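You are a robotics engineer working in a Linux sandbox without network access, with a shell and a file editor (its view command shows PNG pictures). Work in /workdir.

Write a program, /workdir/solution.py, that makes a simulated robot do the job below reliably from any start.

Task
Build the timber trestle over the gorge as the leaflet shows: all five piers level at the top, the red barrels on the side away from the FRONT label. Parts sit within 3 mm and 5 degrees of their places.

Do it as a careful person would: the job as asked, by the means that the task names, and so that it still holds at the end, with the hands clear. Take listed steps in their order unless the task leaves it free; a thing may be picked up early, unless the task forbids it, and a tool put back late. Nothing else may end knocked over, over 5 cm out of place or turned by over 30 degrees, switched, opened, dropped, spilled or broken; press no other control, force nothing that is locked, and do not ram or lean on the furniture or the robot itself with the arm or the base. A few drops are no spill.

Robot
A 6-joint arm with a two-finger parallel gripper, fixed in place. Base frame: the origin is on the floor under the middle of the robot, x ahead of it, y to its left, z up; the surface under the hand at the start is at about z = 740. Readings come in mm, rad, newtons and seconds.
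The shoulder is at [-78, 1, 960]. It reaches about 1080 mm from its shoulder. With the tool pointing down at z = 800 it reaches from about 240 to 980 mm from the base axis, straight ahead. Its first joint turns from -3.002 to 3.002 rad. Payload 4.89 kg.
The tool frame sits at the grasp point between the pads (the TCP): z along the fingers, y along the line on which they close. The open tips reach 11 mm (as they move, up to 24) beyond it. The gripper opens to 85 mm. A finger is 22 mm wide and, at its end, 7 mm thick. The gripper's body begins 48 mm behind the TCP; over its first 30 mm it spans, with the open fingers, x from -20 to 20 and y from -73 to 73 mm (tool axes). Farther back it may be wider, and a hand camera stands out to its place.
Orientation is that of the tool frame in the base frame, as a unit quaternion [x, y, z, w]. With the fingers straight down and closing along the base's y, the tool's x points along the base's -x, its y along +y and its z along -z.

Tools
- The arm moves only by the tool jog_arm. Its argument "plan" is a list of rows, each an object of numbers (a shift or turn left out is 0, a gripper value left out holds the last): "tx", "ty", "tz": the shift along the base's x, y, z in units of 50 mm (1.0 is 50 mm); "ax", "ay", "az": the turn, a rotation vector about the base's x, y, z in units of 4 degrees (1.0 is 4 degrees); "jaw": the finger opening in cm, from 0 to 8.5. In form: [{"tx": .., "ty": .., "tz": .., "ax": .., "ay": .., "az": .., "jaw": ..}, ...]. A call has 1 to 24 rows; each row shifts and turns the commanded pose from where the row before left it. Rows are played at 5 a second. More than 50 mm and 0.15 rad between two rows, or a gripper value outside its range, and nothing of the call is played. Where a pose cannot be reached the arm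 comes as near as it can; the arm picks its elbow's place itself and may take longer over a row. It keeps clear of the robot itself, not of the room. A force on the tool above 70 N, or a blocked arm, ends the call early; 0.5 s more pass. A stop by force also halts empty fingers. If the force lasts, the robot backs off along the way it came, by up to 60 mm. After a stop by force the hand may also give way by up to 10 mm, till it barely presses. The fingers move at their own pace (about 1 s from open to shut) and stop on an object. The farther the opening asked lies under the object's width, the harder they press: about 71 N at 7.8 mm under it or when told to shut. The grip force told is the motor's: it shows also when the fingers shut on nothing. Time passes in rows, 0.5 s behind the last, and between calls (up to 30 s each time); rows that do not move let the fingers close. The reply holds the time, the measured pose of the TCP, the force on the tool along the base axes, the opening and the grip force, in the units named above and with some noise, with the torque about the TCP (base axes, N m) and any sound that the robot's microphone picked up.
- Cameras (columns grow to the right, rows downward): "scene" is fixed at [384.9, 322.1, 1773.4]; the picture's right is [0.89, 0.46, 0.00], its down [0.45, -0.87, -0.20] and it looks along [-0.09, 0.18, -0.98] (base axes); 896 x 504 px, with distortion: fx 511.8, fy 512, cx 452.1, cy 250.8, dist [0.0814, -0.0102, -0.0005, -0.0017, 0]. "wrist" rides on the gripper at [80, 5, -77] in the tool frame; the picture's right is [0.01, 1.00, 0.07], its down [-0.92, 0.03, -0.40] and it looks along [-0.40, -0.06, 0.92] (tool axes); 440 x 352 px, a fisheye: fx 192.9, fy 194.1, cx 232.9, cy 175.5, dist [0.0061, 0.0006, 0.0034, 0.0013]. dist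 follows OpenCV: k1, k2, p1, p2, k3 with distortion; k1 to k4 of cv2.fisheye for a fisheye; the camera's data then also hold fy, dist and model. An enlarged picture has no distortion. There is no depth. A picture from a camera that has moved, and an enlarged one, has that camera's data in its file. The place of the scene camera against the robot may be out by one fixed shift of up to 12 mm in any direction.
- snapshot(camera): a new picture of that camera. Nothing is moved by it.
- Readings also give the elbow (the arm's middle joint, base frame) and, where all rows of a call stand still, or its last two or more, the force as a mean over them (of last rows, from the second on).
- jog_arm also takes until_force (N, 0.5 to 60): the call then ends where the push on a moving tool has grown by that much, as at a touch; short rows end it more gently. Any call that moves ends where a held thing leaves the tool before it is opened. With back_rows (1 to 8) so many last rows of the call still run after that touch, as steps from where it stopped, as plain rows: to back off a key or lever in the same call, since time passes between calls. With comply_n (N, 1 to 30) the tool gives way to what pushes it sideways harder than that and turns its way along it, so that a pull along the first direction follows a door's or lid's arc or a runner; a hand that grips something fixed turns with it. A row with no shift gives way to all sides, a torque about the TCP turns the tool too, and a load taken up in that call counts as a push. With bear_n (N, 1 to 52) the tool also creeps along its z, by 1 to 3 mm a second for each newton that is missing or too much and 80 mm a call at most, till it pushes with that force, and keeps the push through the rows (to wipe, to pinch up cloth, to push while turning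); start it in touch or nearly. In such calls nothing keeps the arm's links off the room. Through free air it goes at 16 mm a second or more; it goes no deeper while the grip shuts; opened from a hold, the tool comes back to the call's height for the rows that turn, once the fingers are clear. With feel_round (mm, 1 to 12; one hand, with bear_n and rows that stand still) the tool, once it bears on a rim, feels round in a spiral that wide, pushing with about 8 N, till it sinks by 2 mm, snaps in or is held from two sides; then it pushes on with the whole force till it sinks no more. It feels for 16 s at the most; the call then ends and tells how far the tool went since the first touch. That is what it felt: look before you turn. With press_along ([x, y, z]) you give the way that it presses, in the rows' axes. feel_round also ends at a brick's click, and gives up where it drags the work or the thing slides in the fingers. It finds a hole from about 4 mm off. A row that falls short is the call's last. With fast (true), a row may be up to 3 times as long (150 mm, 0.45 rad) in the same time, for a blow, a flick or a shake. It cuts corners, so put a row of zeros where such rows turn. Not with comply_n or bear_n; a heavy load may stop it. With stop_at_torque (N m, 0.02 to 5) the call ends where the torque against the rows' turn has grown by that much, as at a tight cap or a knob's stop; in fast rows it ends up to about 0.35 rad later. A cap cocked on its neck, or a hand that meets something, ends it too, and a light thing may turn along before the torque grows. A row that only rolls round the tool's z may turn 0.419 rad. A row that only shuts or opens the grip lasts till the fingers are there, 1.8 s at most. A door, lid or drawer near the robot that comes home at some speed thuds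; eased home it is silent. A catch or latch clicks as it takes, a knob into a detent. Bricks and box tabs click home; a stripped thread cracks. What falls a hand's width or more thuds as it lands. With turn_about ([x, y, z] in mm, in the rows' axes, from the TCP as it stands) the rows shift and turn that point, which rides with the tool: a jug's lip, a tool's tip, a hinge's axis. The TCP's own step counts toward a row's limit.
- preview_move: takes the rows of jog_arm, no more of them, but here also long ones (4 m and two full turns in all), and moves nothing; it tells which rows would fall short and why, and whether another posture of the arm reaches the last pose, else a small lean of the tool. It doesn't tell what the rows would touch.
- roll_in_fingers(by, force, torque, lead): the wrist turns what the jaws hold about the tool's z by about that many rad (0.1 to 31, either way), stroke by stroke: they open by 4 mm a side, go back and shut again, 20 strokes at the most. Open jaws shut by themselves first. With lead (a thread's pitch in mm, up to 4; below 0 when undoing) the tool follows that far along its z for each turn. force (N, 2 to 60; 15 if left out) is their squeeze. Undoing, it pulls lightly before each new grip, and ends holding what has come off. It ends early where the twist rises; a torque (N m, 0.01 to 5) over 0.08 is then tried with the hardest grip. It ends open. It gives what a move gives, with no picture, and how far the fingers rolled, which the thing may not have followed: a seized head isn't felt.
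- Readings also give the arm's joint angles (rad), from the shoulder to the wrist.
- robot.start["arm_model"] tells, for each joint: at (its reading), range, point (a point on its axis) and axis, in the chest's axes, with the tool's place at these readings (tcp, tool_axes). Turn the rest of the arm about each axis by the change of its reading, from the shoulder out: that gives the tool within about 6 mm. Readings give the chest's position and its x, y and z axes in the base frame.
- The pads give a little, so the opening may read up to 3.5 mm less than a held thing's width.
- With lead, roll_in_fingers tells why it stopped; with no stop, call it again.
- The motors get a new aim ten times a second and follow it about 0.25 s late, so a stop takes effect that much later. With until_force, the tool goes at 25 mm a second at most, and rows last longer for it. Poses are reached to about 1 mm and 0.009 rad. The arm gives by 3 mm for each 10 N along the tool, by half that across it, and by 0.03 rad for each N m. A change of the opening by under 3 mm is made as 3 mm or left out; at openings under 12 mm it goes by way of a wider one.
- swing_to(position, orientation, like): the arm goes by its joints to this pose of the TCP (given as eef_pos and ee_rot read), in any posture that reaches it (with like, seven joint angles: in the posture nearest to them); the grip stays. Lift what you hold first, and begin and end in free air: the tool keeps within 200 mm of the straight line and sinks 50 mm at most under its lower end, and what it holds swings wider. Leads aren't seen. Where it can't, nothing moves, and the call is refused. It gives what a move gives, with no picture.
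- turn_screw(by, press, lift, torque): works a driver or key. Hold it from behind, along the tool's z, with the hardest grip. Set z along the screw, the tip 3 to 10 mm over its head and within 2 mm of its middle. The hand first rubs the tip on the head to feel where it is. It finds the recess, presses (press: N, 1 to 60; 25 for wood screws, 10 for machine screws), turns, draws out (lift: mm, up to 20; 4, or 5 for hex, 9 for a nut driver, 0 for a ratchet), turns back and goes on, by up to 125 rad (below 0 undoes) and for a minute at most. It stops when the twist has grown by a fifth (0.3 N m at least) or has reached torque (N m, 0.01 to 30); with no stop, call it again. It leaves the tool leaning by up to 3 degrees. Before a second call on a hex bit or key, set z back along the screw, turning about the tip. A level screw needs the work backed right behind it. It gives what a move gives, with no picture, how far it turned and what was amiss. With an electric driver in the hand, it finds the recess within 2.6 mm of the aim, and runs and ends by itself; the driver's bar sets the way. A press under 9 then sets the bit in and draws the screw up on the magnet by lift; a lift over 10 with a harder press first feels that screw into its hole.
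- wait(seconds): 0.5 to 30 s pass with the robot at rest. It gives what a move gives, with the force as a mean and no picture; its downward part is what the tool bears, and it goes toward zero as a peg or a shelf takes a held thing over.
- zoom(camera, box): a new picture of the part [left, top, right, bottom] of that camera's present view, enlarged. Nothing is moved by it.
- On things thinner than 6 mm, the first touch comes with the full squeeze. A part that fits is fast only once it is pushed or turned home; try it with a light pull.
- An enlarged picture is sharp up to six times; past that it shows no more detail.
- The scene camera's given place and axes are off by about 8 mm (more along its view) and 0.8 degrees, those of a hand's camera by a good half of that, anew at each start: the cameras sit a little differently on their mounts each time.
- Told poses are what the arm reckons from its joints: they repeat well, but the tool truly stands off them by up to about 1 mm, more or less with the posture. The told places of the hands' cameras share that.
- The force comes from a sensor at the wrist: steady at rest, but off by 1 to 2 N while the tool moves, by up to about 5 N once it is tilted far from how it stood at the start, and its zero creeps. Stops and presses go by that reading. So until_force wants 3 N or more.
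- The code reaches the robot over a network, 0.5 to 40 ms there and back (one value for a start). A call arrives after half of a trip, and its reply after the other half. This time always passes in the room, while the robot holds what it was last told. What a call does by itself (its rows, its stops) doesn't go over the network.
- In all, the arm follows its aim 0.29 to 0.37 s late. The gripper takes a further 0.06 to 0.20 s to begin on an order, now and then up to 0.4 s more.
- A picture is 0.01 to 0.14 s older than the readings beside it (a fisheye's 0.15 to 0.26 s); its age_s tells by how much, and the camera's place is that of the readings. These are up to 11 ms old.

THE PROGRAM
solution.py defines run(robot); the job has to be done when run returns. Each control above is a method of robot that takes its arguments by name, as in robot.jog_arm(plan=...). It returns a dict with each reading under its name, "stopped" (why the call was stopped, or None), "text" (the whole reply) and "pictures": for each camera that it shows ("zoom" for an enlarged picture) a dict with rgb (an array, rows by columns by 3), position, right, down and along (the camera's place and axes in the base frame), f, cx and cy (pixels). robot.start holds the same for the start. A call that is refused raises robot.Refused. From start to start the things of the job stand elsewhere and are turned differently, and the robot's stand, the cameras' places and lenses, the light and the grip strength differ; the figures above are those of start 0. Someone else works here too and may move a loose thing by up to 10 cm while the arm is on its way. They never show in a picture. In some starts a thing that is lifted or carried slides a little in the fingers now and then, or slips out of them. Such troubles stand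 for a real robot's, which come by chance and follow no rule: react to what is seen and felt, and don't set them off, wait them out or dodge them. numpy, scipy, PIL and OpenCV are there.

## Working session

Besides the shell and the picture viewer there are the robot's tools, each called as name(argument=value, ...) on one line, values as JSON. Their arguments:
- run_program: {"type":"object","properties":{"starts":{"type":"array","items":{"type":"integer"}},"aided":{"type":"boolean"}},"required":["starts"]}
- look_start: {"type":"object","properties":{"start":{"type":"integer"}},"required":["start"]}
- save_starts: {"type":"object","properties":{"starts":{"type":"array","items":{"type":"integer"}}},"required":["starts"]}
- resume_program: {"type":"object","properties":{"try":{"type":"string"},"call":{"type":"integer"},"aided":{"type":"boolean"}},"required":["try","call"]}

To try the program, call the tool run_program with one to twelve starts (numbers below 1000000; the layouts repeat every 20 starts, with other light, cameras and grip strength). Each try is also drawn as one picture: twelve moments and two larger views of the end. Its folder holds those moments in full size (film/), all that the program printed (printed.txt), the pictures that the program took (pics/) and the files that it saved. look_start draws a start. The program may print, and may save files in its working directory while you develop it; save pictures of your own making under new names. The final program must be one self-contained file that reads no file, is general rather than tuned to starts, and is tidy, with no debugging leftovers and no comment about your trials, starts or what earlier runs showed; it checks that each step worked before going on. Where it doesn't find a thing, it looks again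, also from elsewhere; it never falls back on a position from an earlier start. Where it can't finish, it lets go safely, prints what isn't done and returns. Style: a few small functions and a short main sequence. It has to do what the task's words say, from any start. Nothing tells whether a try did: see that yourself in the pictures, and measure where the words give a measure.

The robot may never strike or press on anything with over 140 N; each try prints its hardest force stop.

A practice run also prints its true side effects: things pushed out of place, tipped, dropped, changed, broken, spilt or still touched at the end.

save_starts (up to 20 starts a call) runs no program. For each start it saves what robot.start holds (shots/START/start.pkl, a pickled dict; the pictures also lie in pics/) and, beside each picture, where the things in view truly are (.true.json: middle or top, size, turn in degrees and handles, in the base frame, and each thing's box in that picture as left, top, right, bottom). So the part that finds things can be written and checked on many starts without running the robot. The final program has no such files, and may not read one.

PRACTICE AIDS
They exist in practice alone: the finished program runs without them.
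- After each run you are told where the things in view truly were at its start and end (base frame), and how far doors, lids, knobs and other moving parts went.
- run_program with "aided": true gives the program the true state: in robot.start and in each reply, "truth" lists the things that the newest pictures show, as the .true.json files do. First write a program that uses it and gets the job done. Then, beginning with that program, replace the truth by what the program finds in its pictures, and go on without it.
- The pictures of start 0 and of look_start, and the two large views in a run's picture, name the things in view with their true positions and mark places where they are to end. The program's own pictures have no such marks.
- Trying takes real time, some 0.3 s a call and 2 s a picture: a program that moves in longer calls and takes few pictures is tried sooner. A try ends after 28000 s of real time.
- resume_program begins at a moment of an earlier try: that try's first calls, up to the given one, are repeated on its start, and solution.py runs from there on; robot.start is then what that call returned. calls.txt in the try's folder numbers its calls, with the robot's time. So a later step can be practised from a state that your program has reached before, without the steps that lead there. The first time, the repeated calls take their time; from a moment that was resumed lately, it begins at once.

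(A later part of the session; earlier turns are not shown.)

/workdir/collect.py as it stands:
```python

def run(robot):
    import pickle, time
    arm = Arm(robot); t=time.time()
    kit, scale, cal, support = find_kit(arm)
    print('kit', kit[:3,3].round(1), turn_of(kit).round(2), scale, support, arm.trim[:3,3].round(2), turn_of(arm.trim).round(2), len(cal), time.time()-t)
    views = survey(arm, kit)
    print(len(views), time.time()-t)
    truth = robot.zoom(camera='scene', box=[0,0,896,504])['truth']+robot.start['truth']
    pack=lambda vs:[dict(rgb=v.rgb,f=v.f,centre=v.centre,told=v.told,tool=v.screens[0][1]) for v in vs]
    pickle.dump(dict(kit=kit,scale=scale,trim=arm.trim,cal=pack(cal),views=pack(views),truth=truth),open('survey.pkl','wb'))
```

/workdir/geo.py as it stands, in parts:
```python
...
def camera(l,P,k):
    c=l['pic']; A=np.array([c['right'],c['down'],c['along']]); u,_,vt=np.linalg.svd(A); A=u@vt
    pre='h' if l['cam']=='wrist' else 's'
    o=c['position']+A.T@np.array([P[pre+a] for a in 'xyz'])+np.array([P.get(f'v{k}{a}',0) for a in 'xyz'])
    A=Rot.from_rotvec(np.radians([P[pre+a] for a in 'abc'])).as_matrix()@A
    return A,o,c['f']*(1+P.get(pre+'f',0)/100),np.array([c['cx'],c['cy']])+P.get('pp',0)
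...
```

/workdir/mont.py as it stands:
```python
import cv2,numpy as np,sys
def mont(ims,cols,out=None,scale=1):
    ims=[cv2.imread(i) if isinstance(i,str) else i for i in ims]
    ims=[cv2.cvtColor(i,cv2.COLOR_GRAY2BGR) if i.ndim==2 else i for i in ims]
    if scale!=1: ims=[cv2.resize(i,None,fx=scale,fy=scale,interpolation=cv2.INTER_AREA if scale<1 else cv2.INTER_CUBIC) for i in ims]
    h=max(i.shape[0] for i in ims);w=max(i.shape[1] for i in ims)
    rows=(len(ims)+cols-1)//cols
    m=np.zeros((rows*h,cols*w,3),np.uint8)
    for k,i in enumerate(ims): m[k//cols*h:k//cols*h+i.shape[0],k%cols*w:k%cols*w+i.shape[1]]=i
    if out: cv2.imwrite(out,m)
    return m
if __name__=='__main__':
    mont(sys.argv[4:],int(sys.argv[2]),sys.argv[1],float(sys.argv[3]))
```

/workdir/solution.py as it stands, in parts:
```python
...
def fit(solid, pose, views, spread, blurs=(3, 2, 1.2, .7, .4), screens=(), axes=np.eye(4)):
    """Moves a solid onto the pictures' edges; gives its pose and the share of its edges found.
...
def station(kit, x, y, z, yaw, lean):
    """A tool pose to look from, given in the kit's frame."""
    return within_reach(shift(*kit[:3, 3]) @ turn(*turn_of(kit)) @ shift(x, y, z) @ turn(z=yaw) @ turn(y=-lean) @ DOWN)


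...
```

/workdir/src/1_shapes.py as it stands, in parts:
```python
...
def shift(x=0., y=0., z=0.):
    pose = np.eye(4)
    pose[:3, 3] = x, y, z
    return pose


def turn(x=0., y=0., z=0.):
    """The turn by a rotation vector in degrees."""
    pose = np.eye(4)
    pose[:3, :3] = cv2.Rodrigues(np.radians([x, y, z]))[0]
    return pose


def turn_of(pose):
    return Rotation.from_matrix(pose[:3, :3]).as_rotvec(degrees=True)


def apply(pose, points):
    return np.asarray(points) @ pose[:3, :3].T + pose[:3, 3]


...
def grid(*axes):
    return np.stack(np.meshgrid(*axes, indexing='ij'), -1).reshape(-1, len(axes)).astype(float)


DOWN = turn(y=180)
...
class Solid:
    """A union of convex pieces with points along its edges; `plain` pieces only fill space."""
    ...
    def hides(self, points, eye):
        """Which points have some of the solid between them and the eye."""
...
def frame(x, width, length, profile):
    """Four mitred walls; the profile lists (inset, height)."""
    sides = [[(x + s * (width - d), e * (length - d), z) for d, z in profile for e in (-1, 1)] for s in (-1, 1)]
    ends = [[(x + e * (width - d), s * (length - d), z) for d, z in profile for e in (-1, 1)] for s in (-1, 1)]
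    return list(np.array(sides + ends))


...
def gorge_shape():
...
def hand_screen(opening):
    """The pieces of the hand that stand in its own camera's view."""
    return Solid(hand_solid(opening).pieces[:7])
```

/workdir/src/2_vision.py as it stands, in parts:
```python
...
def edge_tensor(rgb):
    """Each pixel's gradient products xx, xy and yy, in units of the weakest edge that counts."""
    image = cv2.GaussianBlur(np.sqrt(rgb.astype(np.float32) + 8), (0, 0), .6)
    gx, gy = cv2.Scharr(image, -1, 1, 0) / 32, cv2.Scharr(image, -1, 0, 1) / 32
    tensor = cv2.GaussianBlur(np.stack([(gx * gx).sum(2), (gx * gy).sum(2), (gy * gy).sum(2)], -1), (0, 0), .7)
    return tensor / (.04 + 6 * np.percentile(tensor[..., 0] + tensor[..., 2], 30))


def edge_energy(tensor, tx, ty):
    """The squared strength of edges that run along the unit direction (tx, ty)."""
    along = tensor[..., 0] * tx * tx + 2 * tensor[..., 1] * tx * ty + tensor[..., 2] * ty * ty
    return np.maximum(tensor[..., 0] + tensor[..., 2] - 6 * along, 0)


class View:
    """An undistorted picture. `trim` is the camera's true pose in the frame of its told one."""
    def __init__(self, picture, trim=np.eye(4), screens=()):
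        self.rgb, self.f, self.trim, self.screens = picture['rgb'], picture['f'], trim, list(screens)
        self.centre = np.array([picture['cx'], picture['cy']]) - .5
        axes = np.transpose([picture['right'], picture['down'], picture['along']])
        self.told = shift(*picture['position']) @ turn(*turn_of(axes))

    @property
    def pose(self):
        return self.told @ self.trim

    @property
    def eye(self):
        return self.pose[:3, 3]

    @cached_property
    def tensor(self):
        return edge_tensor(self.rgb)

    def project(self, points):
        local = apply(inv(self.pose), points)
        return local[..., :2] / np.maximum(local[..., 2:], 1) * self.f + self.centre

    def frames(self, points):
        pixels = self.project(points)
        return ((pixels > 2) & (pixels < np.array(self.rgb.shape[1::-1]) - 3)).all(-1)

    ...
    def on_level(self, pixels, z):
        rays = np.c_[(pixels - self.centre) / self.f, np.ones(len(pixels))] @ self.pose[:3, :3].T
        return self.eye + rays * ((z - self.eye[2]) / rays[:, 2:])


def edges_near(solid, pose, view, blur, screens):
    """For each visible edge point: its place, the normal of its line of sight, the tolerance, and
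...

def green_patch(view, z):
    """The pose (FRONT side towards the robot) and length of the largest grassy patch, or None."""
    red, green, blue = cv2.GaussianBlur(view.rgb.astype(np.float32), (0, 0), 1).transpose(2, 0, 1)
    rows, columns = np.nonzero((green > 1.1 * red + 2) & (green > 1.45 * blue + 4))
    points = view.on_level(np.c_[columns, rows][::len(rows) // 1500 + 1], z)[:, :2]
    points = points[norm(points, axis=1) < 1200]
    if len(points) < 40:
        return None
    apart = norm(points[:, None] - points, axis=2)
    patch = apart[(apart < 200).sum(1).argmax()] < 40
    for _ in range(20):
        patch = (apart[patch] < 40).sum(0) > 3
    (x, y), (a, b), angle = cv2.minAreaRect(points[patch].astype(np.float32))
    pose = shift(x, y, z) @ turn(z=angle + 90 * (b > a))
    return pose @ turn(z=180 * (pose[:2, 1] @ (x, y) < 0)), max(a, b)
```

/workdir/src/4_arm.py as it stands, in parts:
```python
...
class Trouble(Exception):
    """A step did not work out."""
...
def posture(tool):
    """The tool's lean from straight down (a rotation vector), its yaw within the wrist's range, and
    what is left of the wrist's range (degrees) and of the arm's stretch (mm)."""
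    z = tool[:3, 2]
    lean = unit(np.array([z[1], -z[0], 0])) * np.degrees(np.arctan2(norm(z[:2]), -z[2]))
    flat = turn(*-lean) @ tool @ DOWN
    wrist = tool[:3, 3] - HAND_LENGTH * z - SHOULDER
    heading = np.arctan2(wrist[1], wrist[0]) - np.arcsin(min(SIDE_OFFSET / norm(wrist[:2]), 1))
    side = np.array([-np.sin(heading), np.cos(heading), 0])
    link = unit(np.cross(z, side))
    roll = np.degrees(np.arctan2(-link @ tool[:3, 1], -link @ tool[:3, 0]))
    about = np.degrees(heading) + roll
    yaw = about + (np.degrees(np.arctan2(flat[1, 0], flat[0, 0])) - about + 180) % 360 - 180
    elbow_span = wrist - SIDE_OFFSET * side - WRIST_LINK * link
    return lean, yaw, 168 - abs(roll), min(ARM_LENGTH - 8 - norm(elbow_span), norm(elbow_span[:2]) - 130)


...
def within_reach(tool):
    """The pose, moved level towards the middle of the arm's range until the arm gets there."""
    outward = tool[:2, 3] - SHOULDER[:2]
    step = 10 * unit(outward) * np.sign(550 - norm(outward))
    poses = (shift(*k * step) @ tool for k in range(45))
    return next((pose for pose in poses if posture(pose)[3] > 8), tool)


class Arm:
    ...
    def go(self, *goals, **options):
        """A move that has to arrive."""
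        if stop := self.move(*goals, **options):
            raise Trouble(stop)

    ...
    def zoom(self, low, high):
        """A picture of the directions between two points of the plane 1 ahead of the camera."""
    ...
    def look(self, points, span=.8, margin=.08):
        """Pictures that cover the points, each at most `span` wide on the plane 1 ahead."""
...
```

View /workdir/v/a.png

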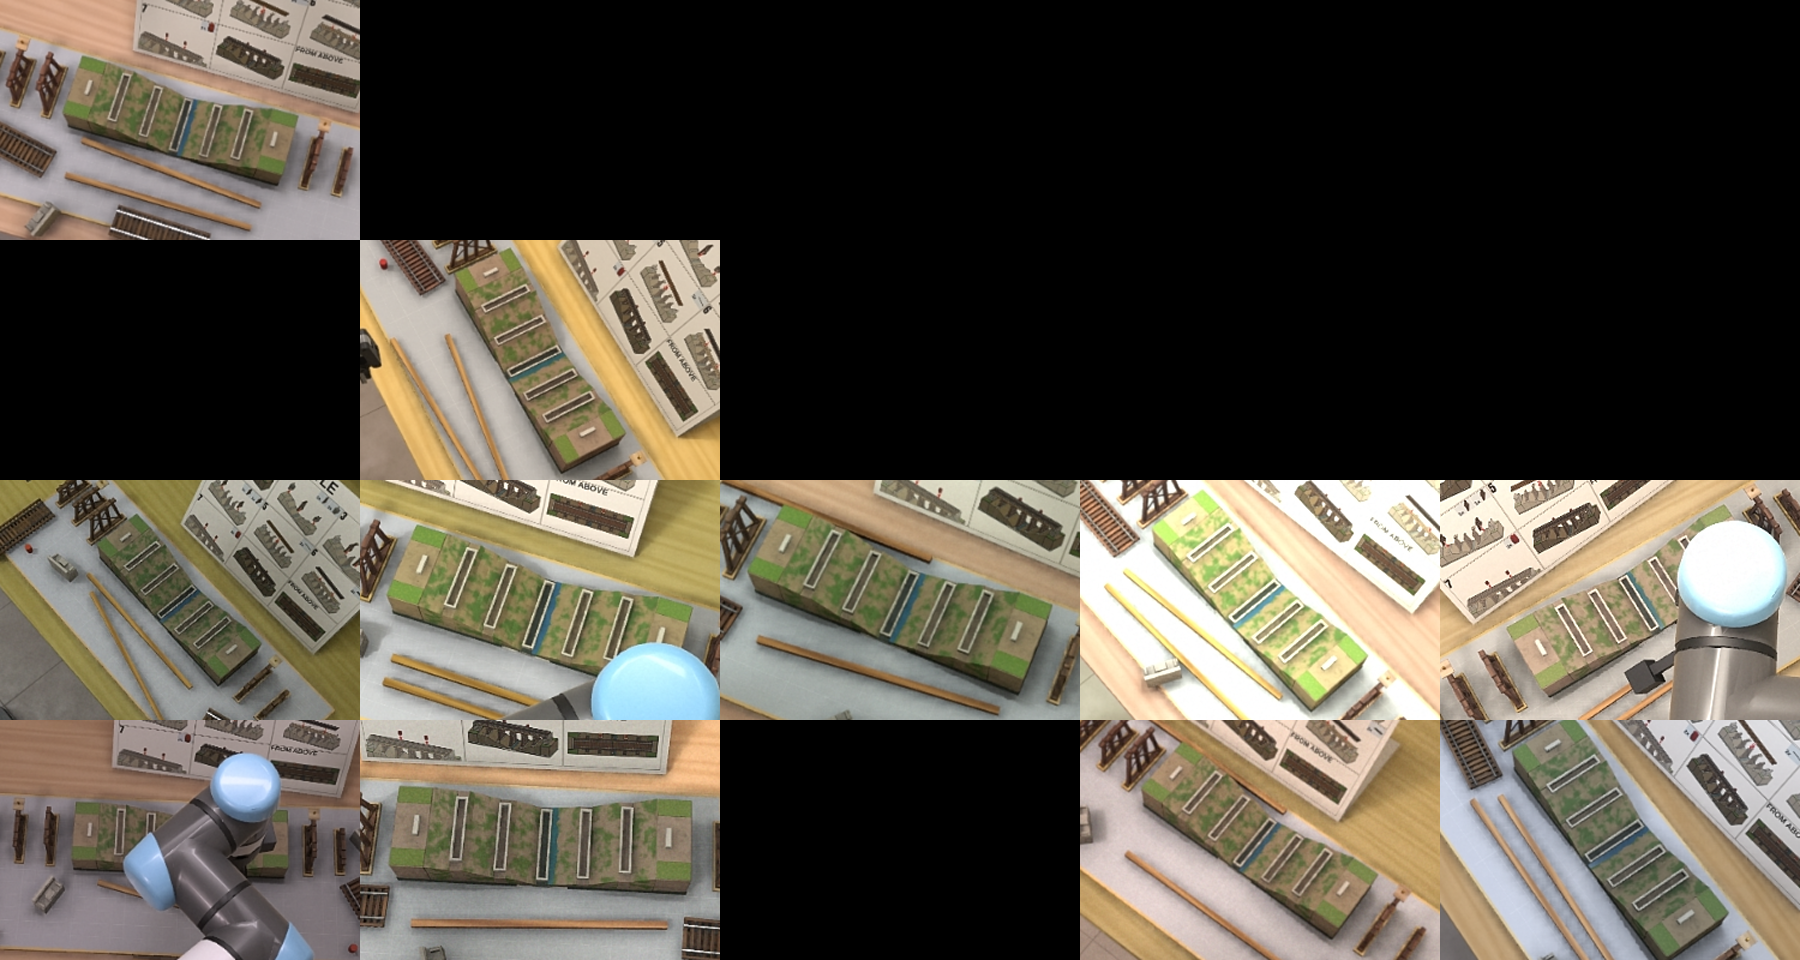

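```bash
cd /workdir && python3 - <<'E'
import re
s=open('src/2_vision.py').read()
s=s[:s.index('def green_patch')]
s+='''class EdgeMap:
    """The edges seen from one place, by direction, laid out on the level planes of a frame."""

    def __init__(self, views, frame, low, high, cell, screens=()):
        self.frame, self.cell = frame @ shift(*low), cell
        self.size = tuple((np.subtract(high, low) / cell).astype(int).tolist())
        self.eye, self.layers = apply(inv(self.frame), views[0].eye), {}
        fine, angles = (2 * self.size[0], 2 * self.size[1]), np.arange(12) * np.pi / 12
        self.edges, square = np.zeros((12, *self.size[::-1]), np.float32), grid((4, 400), (4, 400))
        for view in views:
            spots = apply(inv(self.frame), view.on_level(square, frame[2, 3]))[:, :2] / cell * 2 + .5
            warp = cv2.getPerspectiveTransform(square.astype(np.float32), spots.astype(np.float32))
            tensor = edge_tensor(cv2.warpPerspective(view.rgb, warp, fine)) / view.noise
            tensor *= cv2.erode(cv2.warpPerspective(view.unhidden(screens), warp, fine), np.ones((7, 7)))[..., None]
            for edges, angle in zip(self.edges, angles):
                energy = edge_energy(tensor, float(np.cos(angle)), float(np.sin(angle)))
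                strength = cv2.GaussianBlur(cv2.dilate(energy / (energy + 1), None), (0, 0), 1)
                np.maximum(edges, cv2.resize(strength, self.size, interpolation=cv2.INTER_AREA), out=edges)
        self.edges -= [.5 * cv2.blur(edges, (11, 11)) for edges in self.edges]

    def layer(self, z, direction):
        if (z, direction) not in self.layers:
            size = 1 - z / self.eye[2]
            warp = np.c_[size * np.eye(2), self.eye[:2] / self.cell * (1 - size) + 120]
            self.layers[z, direction] = cv2.warpAffine(self.edges[direction], warp, (self.size[0] + 240, self.size[1] + 240))
        return self.layers[z, direction]

    def search(self, solid, rest, yaws, count):
        """The best few (score, pose) of a solid that lies in the pose `rest`, turned within `yaws`."""
        at, along = apply(rest, solid.edges[:, 0]), solid.edges[:, 1] @ rest[:3, :3].T
        on_top = (abs(along[:, 2]) < .3) & ~solid.hides(solid.edges[:, 0], apply(inv(rest), (3, 2, 3000)))
        pick = np.random.default_rng(0).permutation(np.flatnonzero(on_top))[:120]
        at, slant = at[pick], np.degrees(np.arctan2(along[pick, 1], along[pick, 0]))
        heights, (width, height) = (3 * (at[:, 2] / 3).round()).tolist(), self.size
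        best, best_yaw = np.zeros((2, height, width), np.float32)
        for yaw in np.arange(*yaws, np.degrees(1.5 * self.cell / norm(at[:, :2], axis=1).max())):
            cells = ((apply(turn(z=yaw), at)[:, :2] / self.cell).round().astype(int) + 120).tolist()
            total = np.zeros_like(best)
            for (x, y), z, direction in zip(cells, heights, ((slant + yaw) / 15).round().astype(int) % 12):
                total += self.layer(z, direction)[y:y + height, x:x + width]
            best_yaw[total > best], best = yaw, np.maximum(best, total)
        peaks = np.argwhere((best == cv2.dilate(best, np.ones((9, 9)))) & (best > 0))
        return [(best[y, x] / len(at), self.frame @ shift(x * self.cell, y * self.cell) @ turn(z=best_yaw[y, x]) @ rest)
                for y, x in sorted(peaks, key=lambda peak: -best[tuple(peak)])[:count]]
'''
s=s.replace('''    """Each pixel's gradient products xx, xy and yy, in units of the weakest edge that counts."""''','''    """Each pixel's gradient products xx, xy and yy."""''')
s=s.replace('''    tensor = cv2.GaussianBlur(np.stack([(gx * gx).sum(2), (gx * gy).sum(2), (gy * gy).sum(2)], -1), (0, 0), .7)
    return tensor / (.04 + 6 * np.percentile(tensor[..., 0] + tensor[..., 2], 30))''','''    return cv2.GaussianBlur(np.stack([(gx * gx).sum(2), (gx * gy).sum(2), (gy * gy).sum(2)], -1), (0, 0), .7)''')
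s=s.replace('''    @cached_property
    def tensor(self):
        return edge_tensor(self.rgb)
''','''    def unhidden(self, screens):
        """The mask of the pixels that show none of the (solid, pose) screens."""
        mask = np.ones(self.rgb.shape[:2], np.uint8)
        for solid, pose in (*self.screens, *screens):
            for piece in solid.pieces:
                outline = self.project(apply(pose, piece)).clip(-2e4, 2e4).round().astype(np.int32)
                cv2.fillConvexPoly(mask, cv2.convexHull(outline), 0)
        return mask
''')
s=s.replace('''        self.told = shift(*picture['position']) @ turn(*turn_of(axes))
''','''        self.told = shift(*picture['position']) @ turn(*turn_of(axes))
        self.tensor = edge_tensor(self.rgb)
        self.noise = .04 + 6 * np.percentile(self.tensor[..., 0] + self.tensor[..., 2], 30)
        self.tensor /= self.noise
''')
open('src/2_vision.py','w').write(s)
E
cat > dev.py <<'E'
import glob,pickle,json,time,sys
exec(''.join(open(f).read() for f in sorted(glob.glob('/workdir/src/[1-9]*.py'))))
from mont import mont
def scene_view(n):
    s=pickle.load(open(f'shots/{n}/start.pkl','rb')); p=dict(s['pictures']['scene'])
    K=np.array([[p['f'],0,p['cx']-.5],[0,p['fy'],p['cy']-.5],[0,0,1]])
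    p['rgb']=cv2.undistort(p['rgb'],K,p['dist'])
    return View(p), json.load(open(f'shots/{n}/pics/000_scene.true.json'))['things'], s
E
cat > t2.py <<'E'
from dev import *
for n in range(20):
    v,t,s=scene_view(n)
    g=[x for x in t if x['size'][0]>360 and x['size'][0]<400 and x['size'][1]<120][0]
    t0=time.time()
    m=EdgeMap([v],shift(z=749),(-400,-200),(1100,1100),3.)
    r=[m.search(Solid(*gorge_shape(),scale=sc,step=6.),np.eye(4),(-90,90),2) for sc in (.93,.98)]
    b=max(r,key=lambda x:x[0][0])
    print(n,g['name'],[round(x[0],2) for x in b],(b[0][1][:2,3]-g['centre'][:2]).round(),round(turn_of(b[0][1])[2]-g['yaw'],1),(b[1][1][:2,3]-g['centre'][:2]).round(),round(time.time()-t0,1))
E
python3 t2.py
```

```text
0 plaster gorge [np.float32(0.51), np.float32(0.41)] [-11.  -5.] 0.1 [40. 10.] 2.9Traceback (most recent call last):
  File "/workdir/t2.py", line 4, in <module>
    g=[x for x in t if x['size'][0]>360 and x['size'][0]<400 and x['size'][1]<120][0]
      ~~~~~~~~~~~~~~~~~~~~~~~~~~~~~~~~~~~~~~~~~~~~~~~~~~~~~~~~~~~~~~~~~~~~~~~~~~~~^^^
IndexError: list index out of range
```

```bash
cd /workdir && python3 - <<'E'
import json
for n in (1,2,17):
    t=json.load(open(f'shots/{n}/pics/000_scene.true.json'))['things']
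    print([(x['name'],x.get('centre'),x.get('size'),x.get('yaw')) for x in t[11:]])
E
cat > t2.py <<'E'
from dev import *
for n in range(20):
    v,t,s=scene_view(n)
    g=[x for x in t if 'board' in x['name']][0]
    true=shift(*g['centre'])@turn(z=g['yaw'])@shift(y=57)
    t0=time.time()
    m=EdgeMap([v],shift(z=749),(-400,-200),(1100,1100),3.)
    r=[m.search(Solid(*gorge_shape(),scale=sc,step=6.),np.eye(4),(-90,90),2) for sc in (.93,.98)]
    b=max(r,key=lambda x:x[0][0])
    print(n,true[:2,3].round(),g['yaw'],['%.2f'%x[0] for x in b],(b[0][1]-true)[:2,3].round(),round(turn_of(b[0][1])[2]-g['yaw'],1),(b[1][1]-true)[:2,3].round(),round(time.time()-t0,1))
E
python3 t2.py
```

```text
[('track deck', [623.0, 541.0, 748.0], [171.0, 56.0, 13.0], 18.0), ('red water barrel', [604.0, 483.0, 751.0], [14.0, 14.0, 19.0], 147.0)]
[('track deck', [661.0, 423.0, 754.0], [166.0, 55.0, 13.0], 156.0), ('red water barrel', [712.0, 496.0, 756.0], [14.0, 14.0, 18.0], 92.0)]
[('track deck', [693.0, 527.0, 754.0], [171.0, 56.0, 13.0], 171.0), ('red water barrel', [707.0, 463.0, 757.0], [14.0, 14.0, 19.0], 50.0)]
0 [196. 670.] 11.0 ['0.51', '0.41'] [-11.  -6.] 0.1 [40.  9.] 3.0Traceback (most recent call last):
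  File "/workdir/t2.py", line 4, in <module>
    g=[x for x in t if 'board' in x['name']][0]
      ~~~~~~~~~~~~~~~~~~~~~~~~~~~~~~~~~~~~~~^^^
IndexError: list index out of range
```

```bash
cd /workdir && cat >> dev.py <<'E'
def true_kit(t):
    g=lambda k:np.array([x for x in t if x['name'].startswith(k+' ')][0]['centre'],float)
    a,b=g('tallest'),g('shortest'); s=norm((b-a)[:2])/550
    o=a+(b-a)*245/550
    return shift(o[0],o[1],a[2]-46.3*s)@turn(z=np.degrees(np.arctan2((b-a)[1],(b-a)[0]))),s
E
cat > t2.py <<'E'
from dev import *
for n in range(20):
    v,t,s=scene_view(n)
    try: true,sc=true_kit(t)
    except IndexError: true,sc=np.eye(4),0
    t0=time.time()
    m=EdgeMap([v],shift(z=749),(-400,-200),(1100,1100),3.)
    r=[m.search(Solid(*gorge_shape(),scale=sc,step=6.),np.eye(4),(-90,90),2) for sc in (.93,.98)]
    b=max(r,key=lambda x:x[0][0])
    print(n,len(t),true[:3,3].round(),round(sc,3),['%.2f'%x[0] for x in b],(b[0][1]-true)[:2,3].round(),round(turn_of(b[0][1])[2]-turn_of(true)[2],1),(b[1][1]-true)[:2,3].round(),round(time.time()-t0,1))
E
python3 t2.py
```

```text
0 15 [196. 669. 749.] 0.949 ['0.51', '0.41'] [-11.  -5.] -0.1 [40. 10.] 2.7
1 13 [354. 688. 741.] 0.985 ['0.53', '0.40'] [  5. -15.] 1.5 [-49. -12.] 2.5
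2 13 [400. 594. 747.] 0.957 ['0.55', '0.41'] [-8. 10.] 1.3 [-56.  31.] 2.7
3 13 [237. 717. 743.] 0.984 ['0.55', '0.44'] [ -7. -11.] -0.5 [-61.  -8.] 2.7
4 13 [379. 634. 754.] 0.947 ['0.52', '0.42'] [-11.  -6.] 0.4 [ 37. -15.] 2.7
5 13 [377. 524. 755.] 0.964 ['0.51', '0.38'] [-12. -13.] 0.7 [-66.  -4.] 2.5
6 15 [104. 806. 751.] 0.977 ['0.55', '0.41'] [-6.  5.] -0.6 [42. 17.] 2.4
7 14 [504. 643. 758.] 0.928 ['0.54', '0.43'] [-1. 12.] 2.1 [50.  3.] 2.6
8 13 [301. 642. 751.] 0.961 ['0.51', '0.42'] [ 4. -2.] 0.5 [-44.  10.] 2.4
9 13 [188. 588. 748.] 0.931 ['0.52', '0.44'] [12.  1.] 0.6 [-42.   1.] 2.5
10 15 [161. 757. 751.] 0.978 ['0.54', '0.40'] [3. 9.] -2.0 [51. 15.] 2.6
11 15 [213. 664. 757.] 0.973 ['0.50', '0.42'] [  8. -18.] 0.9 [-49. -12.] 2.8
12 15 [361. 555. 743.] 0.93 ['0.53', '0.39'] [-8.  4.] -1.0 [40.  4.] 2.9
13 15 [189. 697. 754.] 0.941 ['0.51', '0.41'] [-7. -6.] 2.3 [-61. -15.] 2.6
14 15 [188. 678. 742.] 0.975 ['0.42', '0.37'] [ -6. -11.] -0.1 [-60. -17.] 2.6
15 16 [455. 556. 748.] 0.924 ['0.31', '0.29'] [-273.   42.] 1.3 [144. 270.] 2.5
16 15 [465. 519. 755.] 0.947 ['0.50', '0.41'] [-10.  -8.] -0.1 [ 41. -17.] 2.2
17 13 [430. 686. 747.] 0.989 ['0.56', '0.45'] [ 22. -10.] -0.3 [-32.   5.] 2.6
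18 16 [493. 377. 754.] 0.968 ['0.51', '0.37'] [ 1. 20.] 0.4 [ 46. -10.] 2.7
19 15 [ 38. 727. 741.] 0.947 ['0.54', '0.43'] [ 6. -6.] 0.7 [54. 12.] 2.4
```

```bash
cd /workdir && cat > src/5_kit.py <<'E'


# ---------------------------------------------------------------- finding the kit

TABLE_Z = 740    # roughly; the true height is measured


def station(kit, x, y, z, yaw, lean):
    """A tool pose to look from, given in the kit's frame."""
    return within_reach(shift(*kit[:3, 3]) @ turn(*turn_of(kit)) @ shift(x, y, z) @ turn(z=yaw) @ turn(y=-lean) @ DOWN)


def search_gorge(views, frame, reach, yaws, cell):
    """The score, pose and scale of the gorge's best match in pictures taken from one place."""
    edges = EdgeMap(views, frame, -np.array(reach), reach, cell)
    return max(((*found, scale) for scale in (.89, .92, .95, .98, 1.01, 1.04)
                for found in edges.search(Solid(*gorge_shape(), scale, 6.), np.eye(4), yaws, 1)),
               key=lambda found: found[0], default=(0, frame, 1))


def spot_gorge(arm, aside):
    """The gorge's score and rough pose in the scene camera, with the arm swung aside by so many degrees."""
    height, width = arm.robot.start['pictures']['scene']['rgb'].shape[:2]
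    x, y, _ = arm.robot.start['eef_pos']
    ahead = turn(z=np.degrees(np.arctan2(y, x)))
    if aside:
        arm.go(shift(z=max(1080 - arm.aim[2, 3], 0)) @ arm.aim, turn(z=aside) @ ahead @ shift(400, 0, 1080) @ DOWN)
    view = View(arm.robot.zoom(camera='scene', box=[0, 0, width, height])['pictures']['zoom'])
    score, pose, _ = search_gorge([view], ahead @ shift(650, 0, TABLE_Z + 9) @ turn(z=-90), (750, 500), (-90, 90), 3.)
    return score, pose @ turn(z=180 * (pose[:2, 1] @ pose[:2, 3] < 0))


def measure_gorge(arm, rough):
    """The gorge's pose, scale and share of edges found. Seeing it from five sides also trims the hand camera."""
    gorge, points = Solid(*gorge_shape(), step=4.), grid(np.arange(-200, 201, 20), (-55, 55), (20, 66))
    arm.trim[:] = np.eye(4)
    arm.go(shift(z=max(1050 - arm.aim[2, 3], 0)) @ arm.aim, station(rough, 0, -10, 300, 90, 0))
    views = arm.look(apply(rough, points * (1.2, 1.5, 1)), span=.7)
    _, pose, scale = search_gorge(views, rough, (340, 200), (-10, 10), 2.)
    fits = [fit(gorge, pose @ turn(z=yaw) @ np.diag([scale] * 3 + [1]), views, (5, 5, 10, .6, .6, 2), (2, 1, .5))
            for yaw in (0, 180)]
    pose, eye = max(fits, key=lambda result: result[1])[0], views[0].eye
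    pose = shift(*pose[:3, 3]) @ turn(z=yaw_of(pose)) @ np.diag([scale] * 3 + [1])
    guesses = [shift(*eye) @ np.diag([size] * 3 + [1]) @ shift(*-eye) @ pose for size in np.arange(.92, 1.09, .015)]
    for place in ((-70, -70, 220, 55, 15), (-90, -10, 210, 5, 0), (0, -130, 170, 90, 28),
                  (50, -10, 220, 130, -8), (90, -20, 200, 178, 0)):
        arm.go(station(pose, *place))
        views += arm.look(apply(pose, points), margin=.03)
        fits = [fit(gorge, guess, views, (3, 3, 3, .01, .01, 1), (3, 2, 1.5)) for guess in guesses]
        pose, support = fit(gorge, max(fits, key=lambda result: result[1])[0], views,
                            (5, 5, 5, .005, .005, 1, 1, 3, 3, 3, .4, .4, .4), (4, 3, 2, 1.2, .7, .5))
        guesses = [pose]
    return shift(*pose[:3, 3]) @ turn(z=yaw_of(pose)), norm(pose[:3, 0]), support, views


def find_kit(arm):
    """The kit's pose and scale."""
    for aside, least in ((0, .46), (-30, .42), (30, .35), (-50, 0)):
        score, rough = spot_gorge(arm, aside)
        print('spot', aside, score)  #DEV
        if score > least:
            pose, scale, support, views = measure_gorge(arm, rough)
            print('gorge support', support)  #DEV
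            if support > .4:
                return pose, scale, views, support
    raise Trouble('the gorge was not found')


def survey(arm, kit):
    """Pictures of the board and the table around it, each spot from two places or more."""
    views = []
    for x, y in ((400, -100), (240, -10), (80, -110), (-80, -10), (-240, -110), (-400, -20)):
        arm.go(station(kit, x, y, 310, 90, -8))
        area = grid(np.linspace(max(x - 240, -560), min(x + 240, 560), 13), np.linspace(-300, 170, 13), (0,))
        views += arm.look(apply(kit, area), span=.85, margin=.06)
    return views
E
python3 - <<'E'
s=open('/workdir/src/1_shapes.py').read()
s=s.replace('''def apply(pose''','''def yaw_of(pose):
    return np.degrees(np.arctan2(pose[1, 0] - pose[0, 1], pose[0, 0] + pose[1, 1]))


def apply(pose''')
open('/workdir/src/1_shapes.py','w').write(s)
s=open('/workdir/src/4_arm.py').read()
s=s.replace("np.degrees(np.arctan2(flat[1, 0], flat[0, 0]))","yaw_of(flat)")
open('/workdir/src/4_arm.py','w').write(s)
s=open('/workdir/src/5_kit.py').read()
s=s.replace("turn(*turn_of(kit))","turn(z=yaw_of(kit))")
open('/workdir/src/5_kit.py','w').write(s)
E
cat > t3.py <<'E'
from dev import *
L=pickle.load(open('runs/006_start0/log.pkl','rb'))+pickle.load(open('runs/007_start0/log.pkl','rb'))
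last=None
for e in L:
    if last is not None and norm(np.array(e['p'])-last)<1: continue
    last=np.array(e['p']); T=np.eye(4);T[:3,:3]=e['R'];T[:3,3]=e['p']
    lean,yaw,r,st=posture(T)
    print(last,lean.round(),round(yaw),'roll',round(168-r,1),'q7',round(np.degrees(e['q'][-1]),1),'span',round(809-st),round(np.sqrt(425**2+392**2+2*425*392*np.cos(e['q'][3]))),np.round(e['q'],2))
E
python3 t3.py | awk 'NR%2==0'; cat src/[1-9]*.py collect.py > solution.py
```

```text
[ 98.5 691.2 956.3] [-22.  -4.   0.] 101 roll 20.9 q7 -20.9 span 726 726 [ 1.37  0.75  0.    0.96  1.34  1.72 -0.36]
[255.5 722.9 955.7] [-23.  -4.   0.] 101 roll 30.7 q7 -30.7 span 772 772 [ 1.2   0.92  0.    0.67  1.25  1.78 -0.54]
[ 39.3 552.  959.5] [20.  4.  0.] 101 roll 25.9 q7 -26.0 span 583 406 [ 1.29  0.09  0.    2.1   2.5   1.41 -0.45]
[201.6 584.5 919.3] [20.  4.  0.] 101 roll 41.7 q7 -41.8 span 525 445 [ 1.01  0.26  0.    1.99  2.52  1.33 -0.73]
[362.9 616.7 959.4] [20.  4.  0.] 101 roll 52.9 q7 -52.9 span 551 551 [ 0.82  0.4   0.    1.66  2.27  1.29 -0.92]
[ 59.7 652.2 951.6] [  2. -10.   0.] 12 roll 69.8 q7 69.9 span 575 576 [1.43 0.42 0.   1.58 2.06 1.73 1.22]
[216.1 683.3 951.6] [  2. -10.   0.] 12 roll 57.1 q7 57.1 span 612 612 [1.2  0.52 0.   1.45 2.06 1.72 1.  ]
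[ 72.4 655.1 976.3] [-5. 22.  0.] 11 roll 56.3 q7 56.3 span 628 628 [1.22 0.48 0.   1.39 1.65 1.23 0.98]
[234.1 687.2 936.3] [-5. 23.  0.] 11 roll 45.3 q7 45.3 span 686 686 [1.03 0.69 0.   1.15 1.55 1.28 0.79]
[396.1 719.2 976. ] [-5. 23.  0.] 11 roll 37.2 q7 37.2 span 795 795 [0.89 1.   0.   0.46 1.15 1.32 0.65]
[174.8 653.4 951.1] [-2. 10.  0.] 191 roll 126.3 q7 -126.3 span 616 616 [ 1.14  0.49  0.    1.44  1.82  1.43 -2.2 ]
[331.7 684.1 951.1] [-2. 10.  0.] 191 roll 136.2 q7 -136.1 span 693 693 [ 0.97  0.68  0.    1.12  1.67  1.45 -2.38]
[-163.1  639.6  937.9] [-23.  -5.   0.] 101 roll 2.6 q7 -2.6 span 709 710 [ 1.72  0.73  0.    1.04  1.37  1.6  -0.04]
[-195.5  542.3  924.1] [ 17. -11.   0.] 56 roll 50.8 q7 50.8 span 491 479 [1.9  0.32 0.   1.89 2.43 1.85 0.89]
[-53.6 608.2 916.4] [-5. 25.  0.] 191 roll 114.3 q7 -114.4 span 550 550 [ 1.38  0.42  0.    1.67  1.92  1.17 -2.  ]
[-83.2 535.4 931.4] [20.  4.  0.] 101 roll 11.5 q7 -11.5 span 581 394 [ 1.56  0.14  0.    2.14  2.62  1.5  -0.2 ]
[-177.9  604.6  923.5] [  5. -24.   0.] 11 roll 97.9 q7 97.9 span 593 593 [1.9  0.52 0.   1.52 1.98 2.   1.71]
[-50.7 663.3 954.1] [-22.  -5.   0.] 102 roll 11.1 q7 -11.0 span 710 710 [ 1.57  0.71  0.    1.04  1.35  1.65 -0.19]
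[-83.6 566.2 940.1] [ 17. -11.   0.] 56 roll 38.2 q7 38.3 span 520 456 [1.68 0.24 0.   1.96 2.48 1.79 0.67]
[ 58.1 631.7 932.5] [-5. 24.  0.] 191 roll 124.2 q7 -124.2 span 588 588 [ 1.22  0.47  0.    1.54  1.77  1.2  -2.17]
[428.3 635.8 938.8] [20.  4.  0.] 101 roll 56.0 q7 -56.0 span 593 593 [ 0.76  0.53  0.    1.52  2.24  1.28 -0.98]
[334.  706.1 931. ] [  5. -25.   0.] 12 roll 50.7 q7 50.6 span 621 620 [1.13 0.63 0.   1.42 2.32 1.92 0.88]
[486.4 721.5 930.7] [-5. 15.  0.] 161 roll 114.5 q7 -114.5 span 816 816 [ 0.84  1.24  0.    0.09  1.08  1.44 -2.  ]
[428.3 666.9 918.3] [ 17. -11.   0.] 56 roll 5.8 q7 -5.9 span 592 592 [ 0.88  0.59  0.    1.52  2.46  1.53 -0.1 ]
[526.2 725.8 910.2] [-2. 13.  0.] 151 roll 105.4 q7 -105.4 span 817 816 [ 0.8   1.28  0.    0.08  1.18  1.43 -1.84]
[581.1 472.3 886.8] [30.  6.  0.] 101 roll 78.9 q7 -78.9 span 551 550 [ 0.37  0.55  0.    1.66  2.31  1.05 -1.38]
[503.8 606.5 887.1] [-14. -27.   0.] -29 roll 80.1 q7 80.0 span 645 645 [0.92 0.74 0.   1.32 2.16 2.09 1.4 ]
[645.7 558.4 887.2] [-4. 25.  0.] 187 roll 158.3 q7 -158.3 span 816 816 [ 0.55  1.3   0.    0.08  0.97  1.4  -2.76]
[505.9 499.7 873.5] [30.  6.  0.] 101 roll 73.1 q7 -73.1 span 502 502 [ 0.46  0.5   0.    1.82  2.46  1.06 -1.28]
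[428.9 635.1 873.3] [-15. -26.   0.] -29 roll 87.2 q7 87.2 span 641 641 [1.03 0.74 0.   1.34 2.1  2.1  1.52]
[573.5 606.8 872.6] [-11.  26.   0.] 202 roll 165.6 q7 -165.6 span 817 817 [ 0.66  1.35  0.    0.02  0.9   1.46 -2.89]
[-47.2 412.7 875.5] [29.  6.  0.] 102 roll 19.0 q7 -19.0 span 752 203 [ 1.4   0.01  0.    2.65  3.15  1.39 -0.33]
[-128.3  553.3  875.1] [-14. -26.   0.] -29 roll 136.8 q7 136.8 span 594 594 [1.82 0.58 0.   1.52 1.72 1.94 2.39]
[ 24.9 540.1 874.6] [-15.  26.   0.] 212 roll 144.7 q7 -144.7 span 526 526 [ 1.24  0.43  0.    1.74  1.76  1.25 -2.52]
[ 18.  413.7 874.6] [30.  6.  0.] 102 roll 31.1 q7 -30.9 span 767 190 [ 1.17 -0.04  0.    2.68  3.09  1.29 -0.54]
[-63.5 554.7 874.7] [-15. -26.   0.] -29 roll 131.3 q7 131.4 span 569 570 [1.72 0.53 0.   1.6  1.79 1.98 2.29]
[ 89.7 541.7 875.2] [-15.  26.   0.] 211 roll 150.2 q7 -150.2 span 540 540 [ 1.13  0.45  0.    1.7   1.7   1.29 -2.62]
[377.9 470.8 876.2] [29.  6.  0.] 102 roll 68.7 q7 -68.6 span 566 388 [ 0.52  0.29  0.    2.15  2.63  1.08 -1.2 ]
[295.1 613.6 875.3] [-15. -26.   0.] -29 roll 97.8 q7 97.8 span 587 587 [1.18 0.61 0.   1.54 2.08 2.09 1.71]
[452.1 599.6 875.3] [-15.  25.   0.] 211 roll 169.2 q7 -169.2 span 749 749 [ 0.77  0.94  0.    0.82  1.25  1.46 -2.95]
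[ 330.6  599.9 1149.6] [90.  0.  0.] 90 roll 0.0 q7 0.0 span 511 437 [0.62 0.42 0.   2.02 4.   0.62 0.  ]
[-55.3 501.7 771.3] [ 0. -0.  0.] 0 roll 88.0 q7 88.0 span 543 400 [1.53 0.45 0.   2.12 2.57 1.57 1.54]
[ 329.9  698.  1249. ] [127.   0.   0.] 90 roll 28.3 q7 28.3 span 632 632 [0.84 0.8  0.   1.37 4.54 1.01 0.49]
[-39.3 507.2 911.2] [ 0. -0.  0.] 4 roll 82.7 q7 82.6 span 540 443 [1.5  0.18 0.   2.   2.18 1.58 1.44]
[573.7 558.2 916. ] [-0.  0.  0.] 60 roll 22.6 q7 -22.6 span 677 676 [ 0.65  0.7   0.    1.19  1.9   1.57 -0.39]
[ 330.6  701.6 1250.5] [127.   0.   0.] 0 roll 118.1 q7 118.0 span 635 635 [0.84 0.8  0.   1.36 4.52 1.01 2.06]
[573.8 558.1 782.4] [0. 0. 0.] 150 roll 112.7 q7 -112.7 span 650 650 [ 0.65  0.85  0.    1.3   2.15  1.57 -1.97]
[498.8 586.6 777.8] [0. 0. 0.] 90 roll 47.4 q7 -47.4 span 624 623 [ 0.74  0.8   0.    1.41  2.21  1.57 -0.83]
[ 329.5  698.7 1248.8] [127.  -0.   0.] 90 roll 27.8 q7 27.8 span 631 631 [0.84 0.8  0.   1.38 4.53 1.01 0.48]
[499.3 585.8 907.3] [0. 0. 0.] 90 roll 47.6 q7 -47.6 span 647 647 [ 0.74  0.65  0.    1.31  1.96  1.57 -0.83]
[-31.8 623.9 969.5] [-0.  0.  0.] 101 roll 14.9 q7 -14.8 span 575 576 [ 1.5   0.37  0.    1.58  1.94  1.57 -0.26]
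[ 330.3  700.3 1250.3] [127.   0.   0.] 0 roll 118.0 q7 117.9 span 634 634 [0.84 0.8  0.   1.37 4.53 1.01 2.06]
[223.1 531.1 775.4] [-0. -0.  0.] 11 roll 47.8 q7 47.7 span 499 443 [1.03 0.5  0.   2.   2.5  1.57 0.83]
[ 329.7  698.1 1249.7] [127.  -0.   0.] 90 roll 27.7 q7 27.7 span 630 630 [0.84 0.79 0.   1.38 4.53 1.01 0.48]
[224.1 532.1 904.1] [-0.  0.  0.] 11 roll 47.9 q7 47.9 span 498 479 [1.03 0.28 0.   1.89 2.17 1.57 0.84]
```

run_program(starts=[0], aided=true)

```text
start 0: the program ran to its end; ended at 44 s after 56 calls; force stops 0; side effects: none; picture: runs/008_start0/film.png
truly, at the start (base frame, mm): shortest timber pier middle [480.0, 726.0, 770.0], turned -169.0 degrees; medium timber pier middle [-89.0, 619.0, 784.0], turned 11.0 degrees; tallest timber pier middle [-32.0, 624.0, 793.0], turned -169.0 degrees; tall timber pier middle [423.0, 721.0, 789.0], turned 11.0 degrees; short timber pier middle [-144.0, 601.0, 775.0], turned -169.0 degrees; stone abutment middle [70.0, 413.0, 768.0], turned -11.0 degrees; long stringer middle [219.0, 587.0, 754.0], turned -173.0 degrees; track deck middle [-55.0, 502.0, 755.0], turned 180.0 degrees; red water barrel middle [-67.0, 453.0, 758.0], turned -132.0 degrees; stone abutment middle [574.0, 558.0, 772.0], turned 150.0 degrees; long stringer middle [224.0, 532.0, 754.0], turned -169.0 degrees; track deck middle [254.0, 483.0, 755.0], turned 10.0 degrees; red water barrel middle [499.0, 586.0, 758.0], turned -139.0 degrees; plaster gorge middle [196.0, 669.0, 783.0], turned 11.0 degrees; trestle kit board middle [207.0, 614.0, 748.0], turned 11.0 degrees
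truly, at the end (base frame, mm): shortest timber pier middle [480.0, 726.0, 770.0], turned -169.0 degrees; medium timber pier middle [-89.0, 619.0, 784.0], turned 11.0 degrees; tallest timber pier middle [-32.0, 624.0, 793.0], turned -169.0 degrees; tall timber pier middle [423.0, 721.0, 789.0], turned 11.0 degrees; short timber pier middle [-144.0, 601.0, 775.0], turned -169.0 degrees; stone abutment middle [70.0, 413.0, 768.0], turned -11.0 degrees; long stringer middle [219.0, 587.0, 754.0], turned -173.0 degrees; track deck middle [-55.0, 502.0, 755.0], turned 180.0 degrees; red water barrel middle [-67.0, 453.0, 758.0], turned -132.0 degrees; stone abutment middle [574.0, 558.0, 772.0], turned 150.0 degrees; long stringer middle [224.0, 532.0, 754.0], turned -169.0 degrees; track deck middle [254.0, 483.0, 755.0], turned 10.0 degrees; red water barrel middle [499.0, 586.0, 758.0], turned -139.0 degrees
spot 0 0.58487314
gorge support 0.7187210577042981
kit [195.7 669.6 747.4] [ 0.    0.   11.67] 0.948900756314424 0.7187210577042981 [ 0.42 -1.79  3.33] [-0.15  0.12  0.38] 18 28.16105079650879
24 42.79725646972656
```

```bash
cd /workdir && cat >> dev.py <<'E'
def unpack(ds,trim,opening=85):
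    out=[]
    for d in ds:
        T=d['told']
        out.append(View(dict(rgb=d['rgb'],f=d['f'],cx=d['centre'][0]+.5,cy=d['centre'][1]+.5,right=T[:3,0],down=T[:3,1],along=T[:3,2],position=T[:3,3]),trim,[(hand_screen(d.get('opening',opening)),d['tool'])]))
    return out
def draw(view,items,k=1.5,gamma=.8,hand=False):
    im=cv2.resize(np.uint8(255*(view.rgb[:,:,::-1]/255)**gamma),None,fx=k,fy=k,interpolation=cv2.INTER_CUBIC)
    for i,(solid,pose) in enumerate(items):
        near=edges_near(solid,pose,view,1,[x for j,x in enumerate(items) if j!=i])
        if near is None: continue
        for p in (view.project(near[0])+.5)*k-.5: cv2.circle(im,tuple((p*16).round().astype(int)),12,[(0,0,255),(255,0,255),(0,255,255),(255,255,0)][i%4],-1,cv2.LINE_AA,4)
    if hand:
        m=cv2.resize(view.unhidden([]),None,fx=k,fy=k)
        cv2.drawContours(im,cv2.findContours(1-m,cv2.RETR_LIST,1)[0],-1,(0,255,0),1)
    return im
E
cat > t4.py <<'E'
from dev import *
D=pickle.load(open('runs/008_start0/survey.pkl','rb'))
trim=D['trim'].copy(); V=unpack(D['cal'],trim)
g=Solid(*gorge_shape(),step=4.)
P=D['kit']@np.diag([D['scale']]*3+[1])
mont([draw(v,[(g,P)],.75,hand=True) for v in V],6,'v/a.png')
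print([round(v.f) for v in V],[round(float(v.noise),3) for v in V])
for i in range(6):
    t=time.time()
    P,s=fit(g,P,V,(5, 5, 5, .005, .005, 1, 1, 3, 3, 3, .4, .4, .4), (1.2, .7, .5,.3))
    print(P[:3,3].round(2),round(yaw_of(P),3),norm(P[:3,0]).round(4),trim[:3,3].round(2),turn_of(trim).round(2),s,time.time()-t)
E
python3 t4.py
```

```text
[624, 651, 638, 1641, 630, 627, 734, 666, 635, 718, 714, 743, 600, 1178, 1526, 607, 631, 658] [0.1, 0.149, 0.102, 0.091, 0.138, 0.099, 0.086, 0.096, 0.113, 0.121, 0.119, 0.113, 0.117, 0.077, 0.093, 0.109, 0.097, 0.121]
[195.7  669.62 747.66] 11.721 0.9489 [ 0.16 -1.75  3.24] [-0.18  0.16  0.34] 0.6843141168940463 0.2870979309082031
[195.7  669.62 747.66] 11.723 0.9489 [ 0.15 -1.75  3.23] [-0.18  0.16  0.33] 0.6842988514466678 0.27640533447265625
[195.7  669.62 747.66] 11.723 0.9489 [ 0.15 -1.75  3.23] [-0.18  0.16  0.33] 0.6842956311981284 0.2679624557495117
[195.7  669.62 747.66] 11.722 0.9489 [ 0.15 -1.75  3.23] [-0.18  0.16  0.34] 0.6840968350674725 0.28206300735473633
[195.7  669.62 747.66] 11.722 0.9489 [ 0.15 -1.75  3.23] [-0.18  0.16  0.34] 0.6842746759184568 0.287090539932251
[195.7  669.62 747.66] 11.722 0.9489 [ 0.16 -1.75  3.23] [-0.18  0.16  0.34] 0.6842184326993558 0.2742915153503418
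```

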